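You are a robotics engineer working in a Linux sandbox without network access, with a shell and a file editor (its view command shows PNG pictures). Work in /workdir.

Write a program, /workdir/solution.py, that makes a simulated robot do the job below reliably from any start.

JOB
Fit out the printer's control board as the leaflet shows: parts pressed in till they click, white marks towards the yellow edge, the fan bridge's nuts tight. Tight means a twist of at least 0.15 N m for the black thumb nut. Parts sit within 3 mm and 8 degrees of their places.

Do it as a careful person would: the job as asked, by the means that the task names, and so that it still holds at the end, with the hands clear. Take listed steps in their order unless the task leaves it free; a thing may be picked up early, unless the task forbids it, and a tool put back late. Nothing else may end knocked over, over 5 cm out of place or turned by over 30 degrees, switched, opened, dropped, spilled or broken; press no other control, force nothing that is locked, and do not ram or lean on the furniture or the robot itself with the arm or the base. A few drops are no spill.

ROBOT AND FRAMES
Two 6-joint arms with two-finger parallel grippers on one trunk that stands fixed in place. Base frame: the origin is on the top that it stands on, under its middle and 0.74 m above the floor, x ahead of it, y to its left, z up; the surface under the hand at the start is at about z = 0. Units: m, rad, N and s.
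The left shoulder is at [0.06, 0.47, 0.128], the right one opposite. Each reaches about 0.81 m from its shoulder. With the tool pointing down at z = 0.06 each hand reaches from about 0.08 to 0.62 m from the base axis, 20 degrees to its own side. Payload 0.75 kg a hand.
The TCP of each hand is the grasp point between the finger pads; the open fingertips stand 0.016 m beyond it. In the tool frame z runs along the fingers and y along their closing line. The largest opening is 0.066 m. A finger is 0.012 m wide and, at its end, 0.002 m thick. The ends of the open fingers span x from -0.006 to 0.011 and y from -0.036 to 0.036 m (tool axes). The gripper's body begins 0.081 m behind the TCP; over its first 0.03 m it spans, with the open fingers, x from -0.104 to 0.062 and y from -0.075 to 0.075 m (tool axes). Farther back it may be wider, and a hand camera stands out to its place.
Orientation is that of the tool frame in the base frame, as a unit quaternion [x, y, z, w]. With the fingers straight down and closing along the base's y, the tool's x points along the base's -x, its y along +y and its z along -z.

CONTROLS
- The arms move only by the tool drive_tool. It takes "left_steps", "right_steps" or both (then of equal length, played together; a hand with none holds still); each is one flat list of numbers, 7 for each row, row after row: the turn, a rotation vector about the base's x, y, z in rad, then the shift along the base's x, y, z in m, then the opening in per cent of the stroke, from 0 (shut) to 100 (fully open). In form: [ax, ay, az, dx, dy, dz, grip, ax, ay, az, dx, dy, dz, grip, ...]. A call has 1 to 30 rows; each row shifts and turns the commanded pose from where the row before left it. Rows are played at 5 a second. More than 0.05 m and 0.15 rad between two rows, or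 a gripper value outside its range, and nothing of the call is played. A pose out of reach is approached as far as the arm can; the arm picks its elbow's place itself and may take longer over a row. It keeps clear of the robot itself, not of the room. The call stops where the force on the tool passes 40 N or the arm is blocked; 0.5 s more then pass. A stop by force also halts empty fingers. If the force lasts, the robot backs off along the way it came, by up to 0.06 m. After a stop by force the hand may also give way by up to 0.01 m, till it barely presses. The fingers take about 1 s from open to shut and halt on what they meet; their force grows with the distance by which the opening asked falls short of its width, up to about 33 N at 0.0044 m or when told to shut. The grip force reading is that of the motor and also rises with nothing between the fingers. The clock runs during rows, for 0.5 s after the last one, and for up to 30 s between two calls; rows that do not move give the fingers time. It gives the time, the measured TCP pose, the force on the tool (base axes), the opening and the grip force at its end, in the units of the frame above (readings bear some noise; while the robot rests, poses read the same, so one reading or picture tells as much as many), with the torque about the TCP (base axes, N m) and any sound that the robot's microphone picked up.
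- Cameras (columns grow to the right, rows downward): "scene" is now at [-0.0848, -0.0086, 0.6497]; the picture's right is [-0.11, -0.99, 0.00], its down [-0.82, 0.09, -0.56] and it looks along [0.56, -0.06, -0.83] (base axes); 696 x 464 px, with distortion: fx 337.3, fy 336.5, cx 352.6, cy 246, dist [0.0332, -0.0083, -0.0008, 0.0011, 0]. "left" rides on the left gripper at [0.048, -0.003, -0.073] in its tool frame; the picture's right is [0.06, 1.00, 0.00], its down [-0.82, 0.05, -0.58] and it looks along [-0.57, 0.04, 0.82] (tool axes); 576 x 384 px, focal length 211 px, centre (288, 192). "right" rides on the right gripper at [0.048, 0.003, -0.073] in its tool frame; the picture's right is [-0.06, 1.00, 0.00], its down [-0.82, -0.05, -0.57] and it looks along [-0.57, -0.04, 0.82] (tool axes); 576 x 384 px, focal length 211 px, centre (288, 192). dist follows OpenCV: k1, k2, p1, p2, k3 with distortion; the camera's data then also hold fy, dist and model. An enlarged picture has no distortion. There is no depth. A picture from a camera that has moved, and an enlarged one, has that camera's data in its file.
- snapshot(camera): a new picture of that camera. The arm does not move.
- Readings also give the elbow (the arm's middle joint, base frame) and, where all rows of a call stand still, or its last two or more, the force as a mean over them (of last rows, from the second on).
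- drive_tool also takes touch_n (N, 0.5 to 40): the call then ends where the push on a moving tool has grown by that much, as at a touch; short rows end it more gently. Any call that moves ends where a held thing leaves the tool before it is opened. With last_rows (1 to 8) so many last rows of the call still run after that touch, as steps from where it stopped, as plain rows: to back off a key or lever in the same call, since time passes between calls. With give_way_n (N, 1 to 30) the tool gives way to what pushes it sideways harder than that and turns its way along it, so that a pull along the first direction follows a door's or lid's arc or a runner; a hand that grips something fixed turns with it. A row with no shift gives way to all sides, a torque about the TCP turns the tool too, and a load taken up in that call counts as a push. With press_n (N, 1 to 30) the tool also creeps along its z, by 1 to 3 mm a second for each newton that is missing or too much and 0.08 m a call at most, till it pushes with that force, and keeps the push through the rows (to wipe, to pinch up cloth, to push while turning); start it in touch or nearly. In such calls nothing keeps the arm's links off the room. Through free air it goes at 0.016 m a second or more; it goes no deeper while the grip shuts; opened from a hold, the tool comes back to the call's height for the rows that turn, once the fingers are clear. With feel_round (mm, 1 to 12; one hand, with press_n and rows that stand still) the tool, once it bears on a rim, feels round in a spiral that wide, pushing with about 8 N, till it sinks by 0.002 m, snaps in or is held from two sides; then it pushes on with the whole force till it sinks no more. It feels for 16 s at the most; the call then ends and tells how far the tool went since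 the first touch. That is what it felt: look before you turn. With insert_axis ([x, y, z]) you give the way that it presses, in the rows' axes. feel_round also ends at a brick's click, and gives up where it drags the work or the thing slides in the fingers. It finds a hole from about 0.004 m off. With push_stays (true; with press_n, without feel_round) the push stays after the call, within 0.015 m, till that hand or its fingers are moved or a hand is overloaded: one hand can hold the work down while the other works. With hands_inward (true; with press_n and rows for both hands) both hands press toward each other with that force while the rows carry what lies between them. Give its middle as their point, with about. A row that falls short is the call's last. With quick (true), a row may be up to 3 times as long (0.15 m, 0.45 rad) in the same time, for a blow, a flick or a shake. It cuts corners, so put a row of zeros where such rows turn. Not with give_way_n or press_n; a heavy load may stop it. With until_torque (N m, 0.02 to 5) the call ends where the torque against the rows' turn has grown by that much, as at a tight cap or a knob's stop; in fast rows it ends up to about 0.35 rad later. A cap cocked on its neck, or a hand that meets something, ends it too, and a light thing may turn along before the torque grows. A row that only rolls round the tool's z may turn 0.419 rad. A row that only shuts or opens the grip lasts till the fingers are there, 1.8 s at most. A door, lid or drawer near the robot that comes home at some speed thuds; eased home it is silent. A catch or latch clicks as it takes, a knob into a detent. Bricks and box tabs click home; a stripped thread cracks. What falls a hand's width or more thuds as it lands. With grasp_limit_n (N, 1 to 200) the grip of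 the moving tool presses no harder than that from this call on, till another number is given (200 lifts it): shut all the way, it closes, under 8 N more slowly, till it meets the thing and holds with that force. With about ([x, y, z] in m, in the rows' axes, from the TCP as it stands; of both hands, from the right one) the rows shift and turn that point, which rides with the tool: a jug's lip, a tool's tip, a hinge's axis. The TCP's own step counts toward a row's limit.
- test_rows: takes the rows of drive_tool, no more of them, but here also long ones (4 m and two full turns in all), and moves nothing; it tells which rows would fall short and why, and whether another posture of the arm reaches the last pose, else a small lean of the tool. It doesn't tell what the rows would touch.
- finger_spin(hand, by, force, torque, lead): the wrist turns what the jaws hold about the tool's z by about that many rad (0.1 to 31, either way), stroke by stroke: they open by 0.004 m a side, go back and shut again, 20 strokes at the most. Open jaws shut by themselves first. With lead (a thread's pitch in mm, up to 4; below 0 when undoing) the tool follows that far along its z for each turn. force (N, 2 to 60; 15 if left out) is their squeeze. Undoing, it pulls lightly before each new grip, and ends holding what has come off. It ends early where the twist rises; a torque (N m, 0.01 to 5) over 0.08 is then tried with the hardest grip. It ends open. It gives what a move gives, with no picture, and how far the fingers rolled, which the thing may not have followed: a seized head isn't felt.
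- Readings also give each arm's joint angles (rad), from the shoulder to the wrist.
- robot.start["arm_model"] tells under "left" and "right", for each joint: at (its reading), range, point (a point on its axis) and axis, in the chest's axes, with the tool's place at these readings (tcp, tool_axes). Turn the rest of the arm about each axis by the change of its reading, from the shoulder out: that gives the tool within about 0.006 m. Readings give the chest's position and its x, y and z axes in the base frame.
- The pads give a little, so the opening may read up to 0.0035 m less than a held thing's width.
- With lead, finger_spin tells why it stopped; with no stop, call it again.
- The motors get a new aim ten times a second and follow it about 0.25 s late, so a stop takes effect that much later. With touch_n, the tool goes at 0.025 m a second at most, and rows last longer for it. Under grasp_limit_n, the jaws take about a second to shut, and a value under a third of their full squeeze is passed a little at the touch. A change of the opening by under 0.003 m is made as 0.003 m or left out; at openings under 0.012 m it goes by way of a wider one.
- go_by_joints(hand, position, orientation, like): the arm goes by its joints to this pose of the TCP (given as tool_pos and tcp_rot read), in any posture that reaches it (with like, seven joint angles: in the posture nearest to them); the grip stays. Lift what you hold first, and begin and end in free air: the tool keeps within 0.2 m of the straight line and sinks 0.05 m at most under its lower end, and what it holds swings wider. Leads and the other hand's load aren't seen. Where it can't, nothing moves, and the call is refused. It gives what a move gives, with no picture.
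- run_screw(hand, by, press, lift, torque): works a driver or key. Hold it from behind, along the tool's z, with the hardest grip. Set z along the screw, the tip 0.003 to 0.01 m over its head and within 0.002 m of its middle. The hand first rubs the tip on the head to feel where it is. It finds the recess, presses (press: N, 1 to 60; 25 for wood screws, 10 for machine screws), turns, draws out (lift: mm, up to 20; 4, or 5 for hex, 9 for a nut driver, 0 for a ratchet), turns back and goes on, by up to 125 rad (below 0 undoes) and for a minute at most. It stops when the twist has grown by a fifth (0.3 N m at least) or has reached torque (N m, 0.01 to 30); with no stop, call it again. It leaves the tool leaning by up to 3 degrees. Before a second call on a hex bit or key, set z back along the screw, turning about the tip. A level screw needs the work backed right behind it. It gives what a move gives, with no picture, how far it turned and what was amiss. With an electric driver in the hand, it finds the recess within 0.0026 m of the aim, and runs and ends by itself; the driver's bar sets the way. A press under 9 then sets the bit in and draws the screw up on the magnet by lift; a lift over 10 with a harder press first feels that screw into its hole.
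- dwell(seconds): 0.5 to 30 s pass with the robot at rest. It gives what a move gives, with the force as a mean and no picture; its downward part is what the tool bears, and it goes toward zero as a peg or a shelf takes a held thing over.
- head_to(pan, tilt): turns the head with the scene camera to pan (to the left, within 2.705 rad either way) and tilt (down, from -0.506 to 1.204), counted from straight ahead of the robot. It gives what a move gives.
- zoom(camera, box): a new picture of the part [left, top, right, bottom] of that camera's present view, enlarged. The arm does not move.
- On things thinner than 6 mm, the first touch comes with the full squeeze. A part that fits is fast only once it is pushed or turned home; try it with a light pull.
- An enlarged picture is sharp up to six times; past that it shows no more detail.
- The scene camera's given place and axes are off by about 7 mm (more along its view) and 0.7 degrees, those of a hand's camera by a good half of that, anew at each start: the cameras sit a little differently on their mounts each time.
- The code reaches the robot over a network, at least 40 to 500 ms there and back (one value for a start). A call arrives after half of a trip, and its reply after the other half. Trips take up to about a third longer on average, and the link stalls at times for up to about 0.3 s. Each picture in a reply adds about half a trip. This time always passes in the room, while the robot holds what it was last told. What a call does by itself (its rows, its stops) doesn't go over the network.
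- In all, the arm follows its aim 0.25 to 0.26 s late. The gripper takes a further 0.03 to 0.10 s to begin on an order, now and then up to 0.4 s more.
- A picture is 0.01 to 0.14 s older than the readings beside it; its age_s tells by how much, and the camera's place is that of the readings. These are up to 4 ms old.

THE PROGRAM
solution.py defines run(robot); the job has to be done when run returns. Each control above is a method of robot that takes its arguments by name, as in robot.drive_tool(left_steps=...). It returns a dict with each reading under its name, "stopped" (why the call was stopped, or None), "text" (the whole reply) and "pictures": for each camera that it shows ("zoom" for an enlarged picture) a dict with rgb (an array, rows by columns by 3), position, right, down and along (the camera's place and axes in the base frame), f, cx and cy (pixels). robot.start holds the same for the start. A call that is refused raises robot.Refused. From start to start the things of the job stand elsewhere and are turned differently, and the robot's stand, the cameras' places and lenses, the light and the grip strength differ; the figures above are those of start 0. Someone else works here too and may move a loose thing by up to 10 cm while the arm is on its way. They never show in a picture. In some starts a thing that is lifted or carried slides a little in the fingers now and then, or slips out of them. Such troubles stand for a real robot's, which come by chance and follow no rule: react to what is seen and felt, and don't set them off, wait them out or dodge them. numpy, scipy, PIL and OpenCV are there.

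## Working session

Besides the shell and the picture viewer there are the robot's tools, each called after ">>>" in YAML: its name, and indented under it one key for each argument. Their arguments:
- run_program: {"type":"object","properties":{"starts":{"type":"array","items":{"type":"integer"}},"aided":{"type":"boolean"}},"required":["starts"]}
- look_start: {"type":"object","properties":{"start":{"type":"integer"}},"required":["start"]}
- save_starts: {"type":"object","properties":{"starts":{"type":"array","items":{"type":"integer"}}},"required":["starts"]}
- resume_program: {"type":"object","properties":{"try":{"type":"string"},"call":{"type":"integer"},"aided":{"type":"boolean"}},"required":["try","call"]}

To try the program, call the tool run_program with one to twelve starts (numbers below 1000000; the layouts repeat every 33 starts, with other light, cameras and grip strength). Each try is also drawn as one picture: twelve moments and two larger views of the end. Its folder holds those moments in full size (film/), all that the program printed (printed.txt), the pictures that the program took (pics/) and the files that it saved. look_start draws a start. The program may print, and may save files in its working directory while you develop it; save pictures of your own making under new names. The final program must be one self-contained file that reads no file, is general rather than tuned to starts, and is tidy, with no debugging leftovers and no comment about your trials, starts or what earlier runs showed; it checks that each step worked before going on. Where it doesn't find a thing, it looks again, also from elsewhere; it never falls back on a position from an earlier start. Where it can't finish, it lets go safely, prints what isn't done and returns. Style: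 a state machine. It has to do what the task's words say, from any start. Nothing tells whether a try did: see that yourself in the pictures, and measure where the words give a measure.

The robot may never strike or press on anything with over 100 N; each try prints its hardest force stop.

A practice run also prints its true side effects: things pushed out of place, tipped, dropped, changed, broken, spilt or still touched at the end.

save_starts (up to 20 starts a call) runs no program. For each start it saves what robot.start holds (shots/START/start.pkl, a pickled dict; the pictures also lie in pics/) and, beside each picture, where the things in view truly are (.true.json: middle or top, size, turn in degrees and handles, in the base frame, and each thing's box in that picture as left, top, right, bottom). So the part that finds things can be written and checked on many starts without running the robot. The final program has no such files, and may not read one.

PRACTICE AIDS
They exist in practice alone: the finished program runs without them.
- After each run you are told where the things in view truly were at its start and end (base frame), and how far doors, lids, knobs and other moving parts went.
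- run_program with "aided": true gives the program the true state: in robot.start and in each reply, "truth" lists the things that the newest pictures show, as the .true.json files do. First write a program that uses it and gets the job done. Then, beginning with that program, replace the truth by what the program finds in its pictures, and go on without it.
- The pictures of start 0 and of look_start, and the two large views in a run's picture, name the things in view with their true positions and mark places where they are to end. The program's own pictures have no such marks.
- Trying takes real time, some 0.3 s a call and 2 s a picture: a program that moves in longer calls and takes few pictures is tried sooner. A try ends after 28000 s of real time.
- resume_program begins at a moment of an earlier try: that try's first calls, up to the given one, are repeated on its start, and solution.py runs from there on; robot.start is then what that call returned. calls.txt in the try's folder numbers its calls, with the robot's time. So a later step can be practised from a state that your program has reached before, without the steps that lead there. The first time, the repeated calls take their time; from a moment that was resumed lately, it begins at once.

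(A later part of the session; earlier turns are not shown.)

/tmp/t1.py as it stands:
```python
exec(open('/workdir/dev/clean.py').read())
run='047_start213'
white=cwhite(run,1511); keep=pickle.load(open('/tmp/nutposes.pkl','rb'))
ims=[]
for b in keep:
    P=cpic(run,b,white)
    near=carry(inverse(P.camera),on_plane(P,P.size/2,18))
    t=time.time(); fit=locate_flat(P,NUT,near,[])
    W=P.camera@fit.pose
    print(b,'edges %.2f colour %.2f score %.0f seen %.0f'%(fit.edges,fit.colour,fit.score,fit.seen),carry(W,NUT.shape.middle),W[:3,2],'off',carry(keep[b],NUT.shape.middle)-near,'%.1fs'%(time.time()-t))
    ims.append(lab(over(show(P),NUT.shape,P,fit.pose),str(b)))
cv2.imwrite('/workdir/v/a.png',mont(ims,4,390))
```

```bash
cd /tmp && python3 t1.py; cd /workdir; cat src/35_things.py
```

```text
1493 edges 0.51 colour 1.00 score 349 seen 135 [266.53 -74.39  12.6 ] [ 0.96  0.28 -0.  ] off [ 1.9  11.81 -2.47] 0.7s
1496 edges 0.36 colour 1.00 score 281 seen 145 [263.36 -84.63  14.11] [ 0.94  0.28 -0.19] off [-3.66  7.88  3.15] 0.6s
1779 edges 0.47 colour 1.00 score 292 seen 150 [273.83 -84.61  17.92] [ 0.96  0.28 -0.02] off [-1.55 -2.54 -7.66] 0.6s
1783 edges 0.47 colour 1.00 score 296 seen 147 [265.63 -76.86  11.71] [ 0.96  0.28 -0.  ] off [-0.56  8.94  1.79] 0.6s
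2228 edges 0.33 colour 1.00 score 220 seen 163 [271.44 -86.78  16.52] [ 0.95  0.26 -0.16] off [-4.06 -3.44 -2.72] 0.6s
2231 edges 0.45 colour 1.00 score 284 seen 143 [273.32 -85.36  20.23] [ 0.96  0.27 -0.02] off [ -3.23  -2.44 -10.21] 0.6s
2599 edges 0.42 colour 1.00 score 259 seen 160 [274.27 -86.05  14.66] [ 0.96  0.29 -0.01] off [-4.45 -2.42 -2.66] 0.6s
2602 edges 0.44 colour 1.00 score 284 seen 147 [273.62 -84.29  17.25] [ 0.96  0.28 -0.03] off [-0.57 -4.16 -7.79] 0.6s
# ---------------------------------------------------------------------------------------------
# The things of the job, as the leaflet shows them
# ---------------------------------------------------------------------------------------------
# The board's frame has its origin in the middle of its top, x away from the yellow edge and y to the left.
# A part's frame is parallel to that when the part is fitted, with its origin on the socket's mouth.

HALF_TURN = pose(turn(np.pi * Z))


@dataclass
class Grip:
    """Two parallel faces to pinch: the closing axis, and the box between them."""
    axis: int
    low: tuple
    high: tuple
    cost: float = 0.0


@dataclass(eq=False)
class Kind:
    name: str
    colour: str
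    shape: Shape        # how it looks
    body: Shape         # the room that it takes
    grips: list
    symmetry: list
    top: tuple = None   # where a fingertip presses it home
    flip: np.ndarray = None  # a turn after which it looks nearly, but not quite, the same

    @property
    def stem(self):
        """How far it reaches into its socket."""
        return -self.shape.low[2]

    @property
    def makeshifts(self):
        """A pinch from end to end, to fetch out a part that cannot be taken by its sides."""
        low, high = self.grips[0].low, self.grips[0].high
        return [Grip(2, (*low[:2], -self.stem), (*high[:2], self.top[2]), 2.0)] if self.top else []


def header(axis, count, apart):
    """Two rows of pins along the x or y axis, each in a black strip."""
    def oriented(along, across, z, colour):
        return block(*((along, across) if axis == 0 else (across, along)), z, colour)

    solids = []
    for row in (-apart / 2, apart / 2):
        solids.append(oriented(2.54 * count - 0.05, about(row, 2.4), (0, 2.4), "black"))
        solids += [oriented(about(2.54 * (k - (count - 1) / 2), 0.64), about(row, 0.64), (-6.05, 0), "gold")
                   for k in range(count)]
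    return solids


def driver(colour):
    card, sink = block(21.45, 15.45, (2.4, 4.1), colour, 0.3), (-4.15, 9.75)
    looks = [card, block(sink, 12.9, (4.1, 6.5), colour), block((-10, -6.6), 8.8, (4.1, 5.25), "white")]
    looks += [block(sink, about(3.567 * (k - 1.5), 2.2), (6.5, 16.9), colour) for k in range(4)]
    body = [block(21.45, 15.45, (0, 4.1), colour), block(sink, 12.9, (4.1, 16.9), colour),
            block(18.5, 13.4, (-6.05, 0), colour)]
    grips = [Grip(1, (-4.15, -6.45, 7), (9.75, 6.45, 16.9)), Grip(0, (-4.15, -6.45, 7), (9.75, 6.45, 16.9), 0.3),
             Grip(0, (-10.7, -7.7, 0.5), (10.7, 7.7, 4.1), 0.2), Grip(1, (-10.7, -7.7, 0.5), (10.7, 7.7, 4.1), 0.2)]
    return Kind(f"{colour} driver", colour, Shape(looks + header(0, 8, 12.7), 0.8), Shape(body, 2), grips,
                [np.eye(4)], (1, 0, 16.9), HALF_TURN)


def module(name, colour, length, pins, fittings):
    looks = [block(20.6, length, (2.4, 4), colour, 0.3), block((-7.2, -3.8), 16, (4, 5.5), "white")]
    body = [block(20.6, length, (0, 4), colour), block(12, 11, (4, 7), colour),
            block(15.9, 2.54 * pins - 1.9, (-6.05, 0), colour)]
    box = (-10.3, -length / 2, 0.5), (10.3, length / 2, 4)
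    return Kind(name, colour, Shape(looks + fittings + header(1, pins, 15.24), 0.8), Shape(body, 2),
                [Grip(0, *box, 0.2), Grip(1, *box)], [np.eye(4)], (0, 0, 7), HALF_TURN)


def relay():
    case = block(16, 22, (0, 24), "black", 0.9)
    blades = [block(7, about(y, 1), (-8.3, 0), "gold") for y in (-6.1, 6.1)]
    label, box = block(8, 14, (23.9, 24.1), "metal"), ((-8, -11, 0), (8, 11, 24))
    return Kind("relay", "black", Shape([case, label] + blades, 0.8), Shape([case, block(7, 13.2, (-8.3, 0), "gold")], 2),
                [Grip(0, *box), Grip(1, *box)], [np.eye(4), HALF_TURN], (0, 0, 24))


def fuse(name, colour):
    looks = [block(18.9, 4.6, (0, 11.05), colour, 0.5), block(19.4, 5.3, (11.05, 12.55), colour, 0.4)]
    looks += [block(about(x, 5.2), 0.7, (-6.65, 0), "metal") for x in (-4.7, 4.7)]
    body = [block(19, 5, (0, 12.55), colour), block(14.6, 0.7, (-6.65, 0), colour)]
    box = (-9.5, -2.5, 0), (9.5, 2.5, 12.55)
    return Kind(f"{name} fuse", colour, Shape(looks, 0.8), Shape(body, 2), [Grip(0, *box), Grip(1, *box)],
                [np.eye(4), HALF_TURN], (0, 0, 12.55))


def terminal_block(colour, ways):
    width = 7.6 * ways - 0.2
    body = [block(12.8, width, (0, 14.9), colour, 0.6), block(6.9, width - 4, (-8, 0), colour, 0.5)]
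    looks = [block((-6.3, -2.7), width - 2.6, (14.9, 15.9), "white")]
    for y in 7.6 * (np.arange(ways) - (ways - 1) / 2):
        looks += [column(2, y, 2.3, (14.8, 15.1), "metal", 10), block((-6.6, -6), about(y, 4.2), (3, 7.4), "black")]
    box = (-6.4, -width / 2, 0), (6.4, width / 2, 14.9)
    return Kind(f"{colour} terminal block", colour, Shape(body + looks, 0.8), Shape(body, 2),
                [Grip(0, *box), Grip(1, *box)], [np.eye(4)], (0, 0, 14.9), HALF_TURN)


def stick():
    solids = [block(17, 7.6, (0, 31.5), "teal", 1.6), block(8.4, 2.5, (-6.5, 0), "metal", 0.5)]
    box = (-8.5, -3.8, 1), (8.5, 3.8, 30.5)
    return Kind("stick", "teal", Shape(solids, 0.8), Shape(solids, 2), [Grip(0, *box), Grip(1, *box)],
                [np.eye(4), HALF_TURN], (0, 0, 31.5))


def bridge():
    solids = [block(46, 216, (0, 4), "white")] + [block(40, about(y, 40), (4, 14), "black", 0.3) for y in (-30, 30)]
    marks = [column(0, y, 8, (14, 14.1), "white") for y in (-30, 30)] + [column(0, y, 3.3, (4, 4.1), "metal") for y in (-95, 95)]
    grips = [Grip(0, (-20, low, 4), (20, low + 14, 14)) for low in (-24, 10)]
    return Kind("fan bridge", "black", Shape(solids + marks, 1.5), Shape(solids, 4), grips, [np.eye(4), HALF_TURN])


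def thumb_nut():
    section = [(x, y, z) for y in (-2.3, 2.3) for z, reach in ((2.4, 11.8), (12.6, 11.8), (14, 10.2)) for x in (-reach, reach)]
    ribs = [(np.array(section) @ turn(k * np.pi / 5 * Z).T, "black", 0.0) for k in range(5)]
    core, body = ((np.vstack([column(0, 0, 7.2, (0,), "", 20)[0], column(0, 0, radius, (foot, 14), "", 20)[0]]), "black", 0.0)
                  for radius, foot in ((10.5, 1.7), (11.9, 2.4)))
    rings = [column(0, 0, 6, (13, 14.05), "gold", 20), column(0, 0, 3.9, (1, 14.1), "black", 10), column(0, 0, 3, (-0.05, 1), "metal", 10)]
    return Kind("thumb nut", "black", Shape(ribs + [core] + rings, 1.0), Shape([body], 3),
                [Grip(1, (-4, -11.9, 2.4), (4, 11.9, 12.6)), Grip(2, (-7, -7, 0), (7, 7, 14), 0.3)],
                [pose(turn(k * np.pi / 5 * Z)) for k in range(10)], flip=pose(turn(np.pi * X), 15 * Z))


DRIVERS = {colour: driver(colour) for colour in ("blue", "gold", "red")}
PROCESSOR = module("processor", "blue", 43.6, 16, [block(11.8, 10.8, (4, 7.05), "black"),
                                                   block(8.4, (14.5, 21.3), (4, 7.05), "metal", 0.3),
                                                   block(8.6, about(-14, 3.5), (4, 6.1), "metal", 0.5)])
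WIRELESS = module("wireless module", "purple", 25.8, 9, [block(12, 11, (4, 7), "metal", 0.3)])
STICK, RELAY, BRIDGE, NUT = stick(), relay(), bridge(), thumb_nut()
FUSES = [fuse("red", "red"), fuse("blue", "blue"), fuse("yellow", "gold")]
GREEN_BLOCK, ORANGE_BLOCK = terminal_block("green", 2), terminal_block("orange", 3)

BOARD_HEIGHT = 63.0
STUD = 12.0     # length of the threaded studs on the posts
STUD_END = 8.0  # and what stands out of the bridge
POSTS = [np.array([44.0, y, 33.0]) for y in (95, -95)]
SUPPLY = Shape([block((-61, 65), 207, (-BOARD_HEIGHT, -5), "metal")], 50)


def board_shapes():
    """The board as it looks, the room that it takes on its power supply, and the fittings on it."""
    def socket(x, y, depth, width, height, colour):
        return block(about(x, depth), about(y, width), (0, height), colour)

    sockets = [socket(44, 32 * k + row, 22.24, 4.85, 8.34, colour) for row in (-6.35, 6.35)
               for k, colour in zip(range(2, -3, -1), ("blue", "blue", "gold", "gold", "red"))]
    sockets += [socket(row, y, 4.75, length, 7.91, "black") for row in (-7.6, 7.6) for y, length in ((48, 42.35), (-3, 24.58))]
    sockets += [socket(0, y, 18, 24, 9.67, "white") for y in (-44, -81)] + [socket(0, 92, 12.43, 6.7, 8.64, "metal")]
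    sockets += [socket(-44, y, 20.82, 7.51, 8.59, "black") for y in (90, 68, 46)]
    sockets += [socket(-44, y, 11.48, width, 9.13, "black") for y, width in ((16, 15.74), (-13, 15.74), (-47, 23.34), (-84, 23.34))]
    posts = [solid for x, y, top in POSTS for solid in (column(x, y, 6, (0, top), "metal", 6),
                                                        column(x, y, 2.96, (top, top + STUD), "metal", 16))]
    plate = [block((-61.1, 69.7), 211.8, (-2.5, 0), "board"), block((-61.1, 71.5), 217.6, (-5, -2.49), "black"),
             block((-68.4, -61.1), 217.6, (-9.7, 0), "gold")]
    base = SUPPLY.solids + [block((-68.4, 71.5), 217.6, (-10, 0), "metal")]
    return Shape(plate + sockets + posts, 2), Shape(base + sockets + posts, 3), Shape(plate[2:] + sockets + posts, 20)


BOARD, BOARD_BODY, FITTINGS = board_shapes()
BRIDGE_SEAT = np.array([44.0, 0.0, 33.0])
BRIDGED_BOARD = Shape(BOARD.solids + [(corners + BRIDGE_SEAT, *rest) for corners, *rest in BRIDGE.shape.solids[:-2]], 2)
MAT = Shape([block((-143, 141), 732, (-BOARD_HEIGHT, 8 - BOARD_HEIGHT), "white")], 3)
HOLDERS = Shape([block(about(-91.8, 25.5), about(y, 12.3), (-55, -49), "white") for y in (-156, -196, -236)]
                + [block(about(-31.5, 18.4), about(y, width), (-55, -47.3), "white")
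                   for y, width in ((-156, 22.5), (-211, 22.5), (-266, 30.4), (-321, 30.4))]
                + [block(about(-90, 19.6), about(-301, 13.7), (-55, -48.5), "white")], 3)

# What goes where, in the leaflet's order.
PLAN = ([(DRIVERS[colour], (44, y, 8.34)) for colour, y in zip(("blue", "blue", "gold", "gold", "red"), range(64, -65, -32))]
        + [(PROCESSOR, (0, 48, 7.91)), (WIRELESS, (0, -3, 7.91))]
        + [(STICK, (0, 92, 8.64)), (RELAY, (0, -44, 9.67)), (RELAY, (0, -81, 9.67))]
        + [(kind, (-44, y, 8.59)) for kind, y in zip(FUSES, (90, 68, 46))]
        + [(kind, (-44, y, 9.13)) for kind, y in ((GREEN_BLOCK, 16), (GREEN_BLOCK, -13), (ORANGE_BLOCK, -47), (ORANGE_BLOCK, -84))]
        + [(BRIDGE, BRIDGE_SEAT)] + [(NUT, post + 4 * Z) for post in POSTS])


# ---------------------------------------------------------------------------------------------
# The gripper
# ---------------------------------------------------------------------------------------------

TIP = np.array([3.2, 0.0, 16.0])  # middle of the fingertips, in the tool's frame
FULL_OPENING = 66.0


def finger(side):
    """One finger of the shut gripper, as two solids between sections (z, x from, x to, y from, y to)."""
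    tip, waist = (16, -1.8, 8.2, 0, 1.6), (-24, -16.2, 16.7, 4.05, 18.8)
    rear = [waist, (-45, -24, 29, 6, 28), (-54, -27, 31, 7, 28), (-63, -24, 26, 7.9, 28)]
    return [(np.array([[x, side * y, z] for z, *span in sections for x in span[:2] for y in span[2:]], float), "black", 0.0)
            for sections in ([tip, waist], rear)]


FINGERS = {side: Shape(finger(side), 2) for side in (-1, 1)}
PALM = Shape([block((-22, 24), 150, (-111, -80), "black"), block((-22, 24), 122, (-80, -63), "black"),
              block((22, 70), 22, (-94, -68), "black"), block((-112, -22), 50, (-150, -92), "black"),
              block((-30, 26), 72, (-200, -111), "black")], 8)


def finger_ends(opening):
    """The wedges in which both fingers end, as one shape."""
    return Shape([(finger(side)[0][0] + side * opening / 2 * Y, "black", 0.0) for side in (-1, 1)], 0.7)


def finger_places(opening):
    """Both fingers with their poses in the tool's frame."""
    return [(shape, shift(side * opening / 2 * Y)) for side, shape in FINGERS.items()]
```

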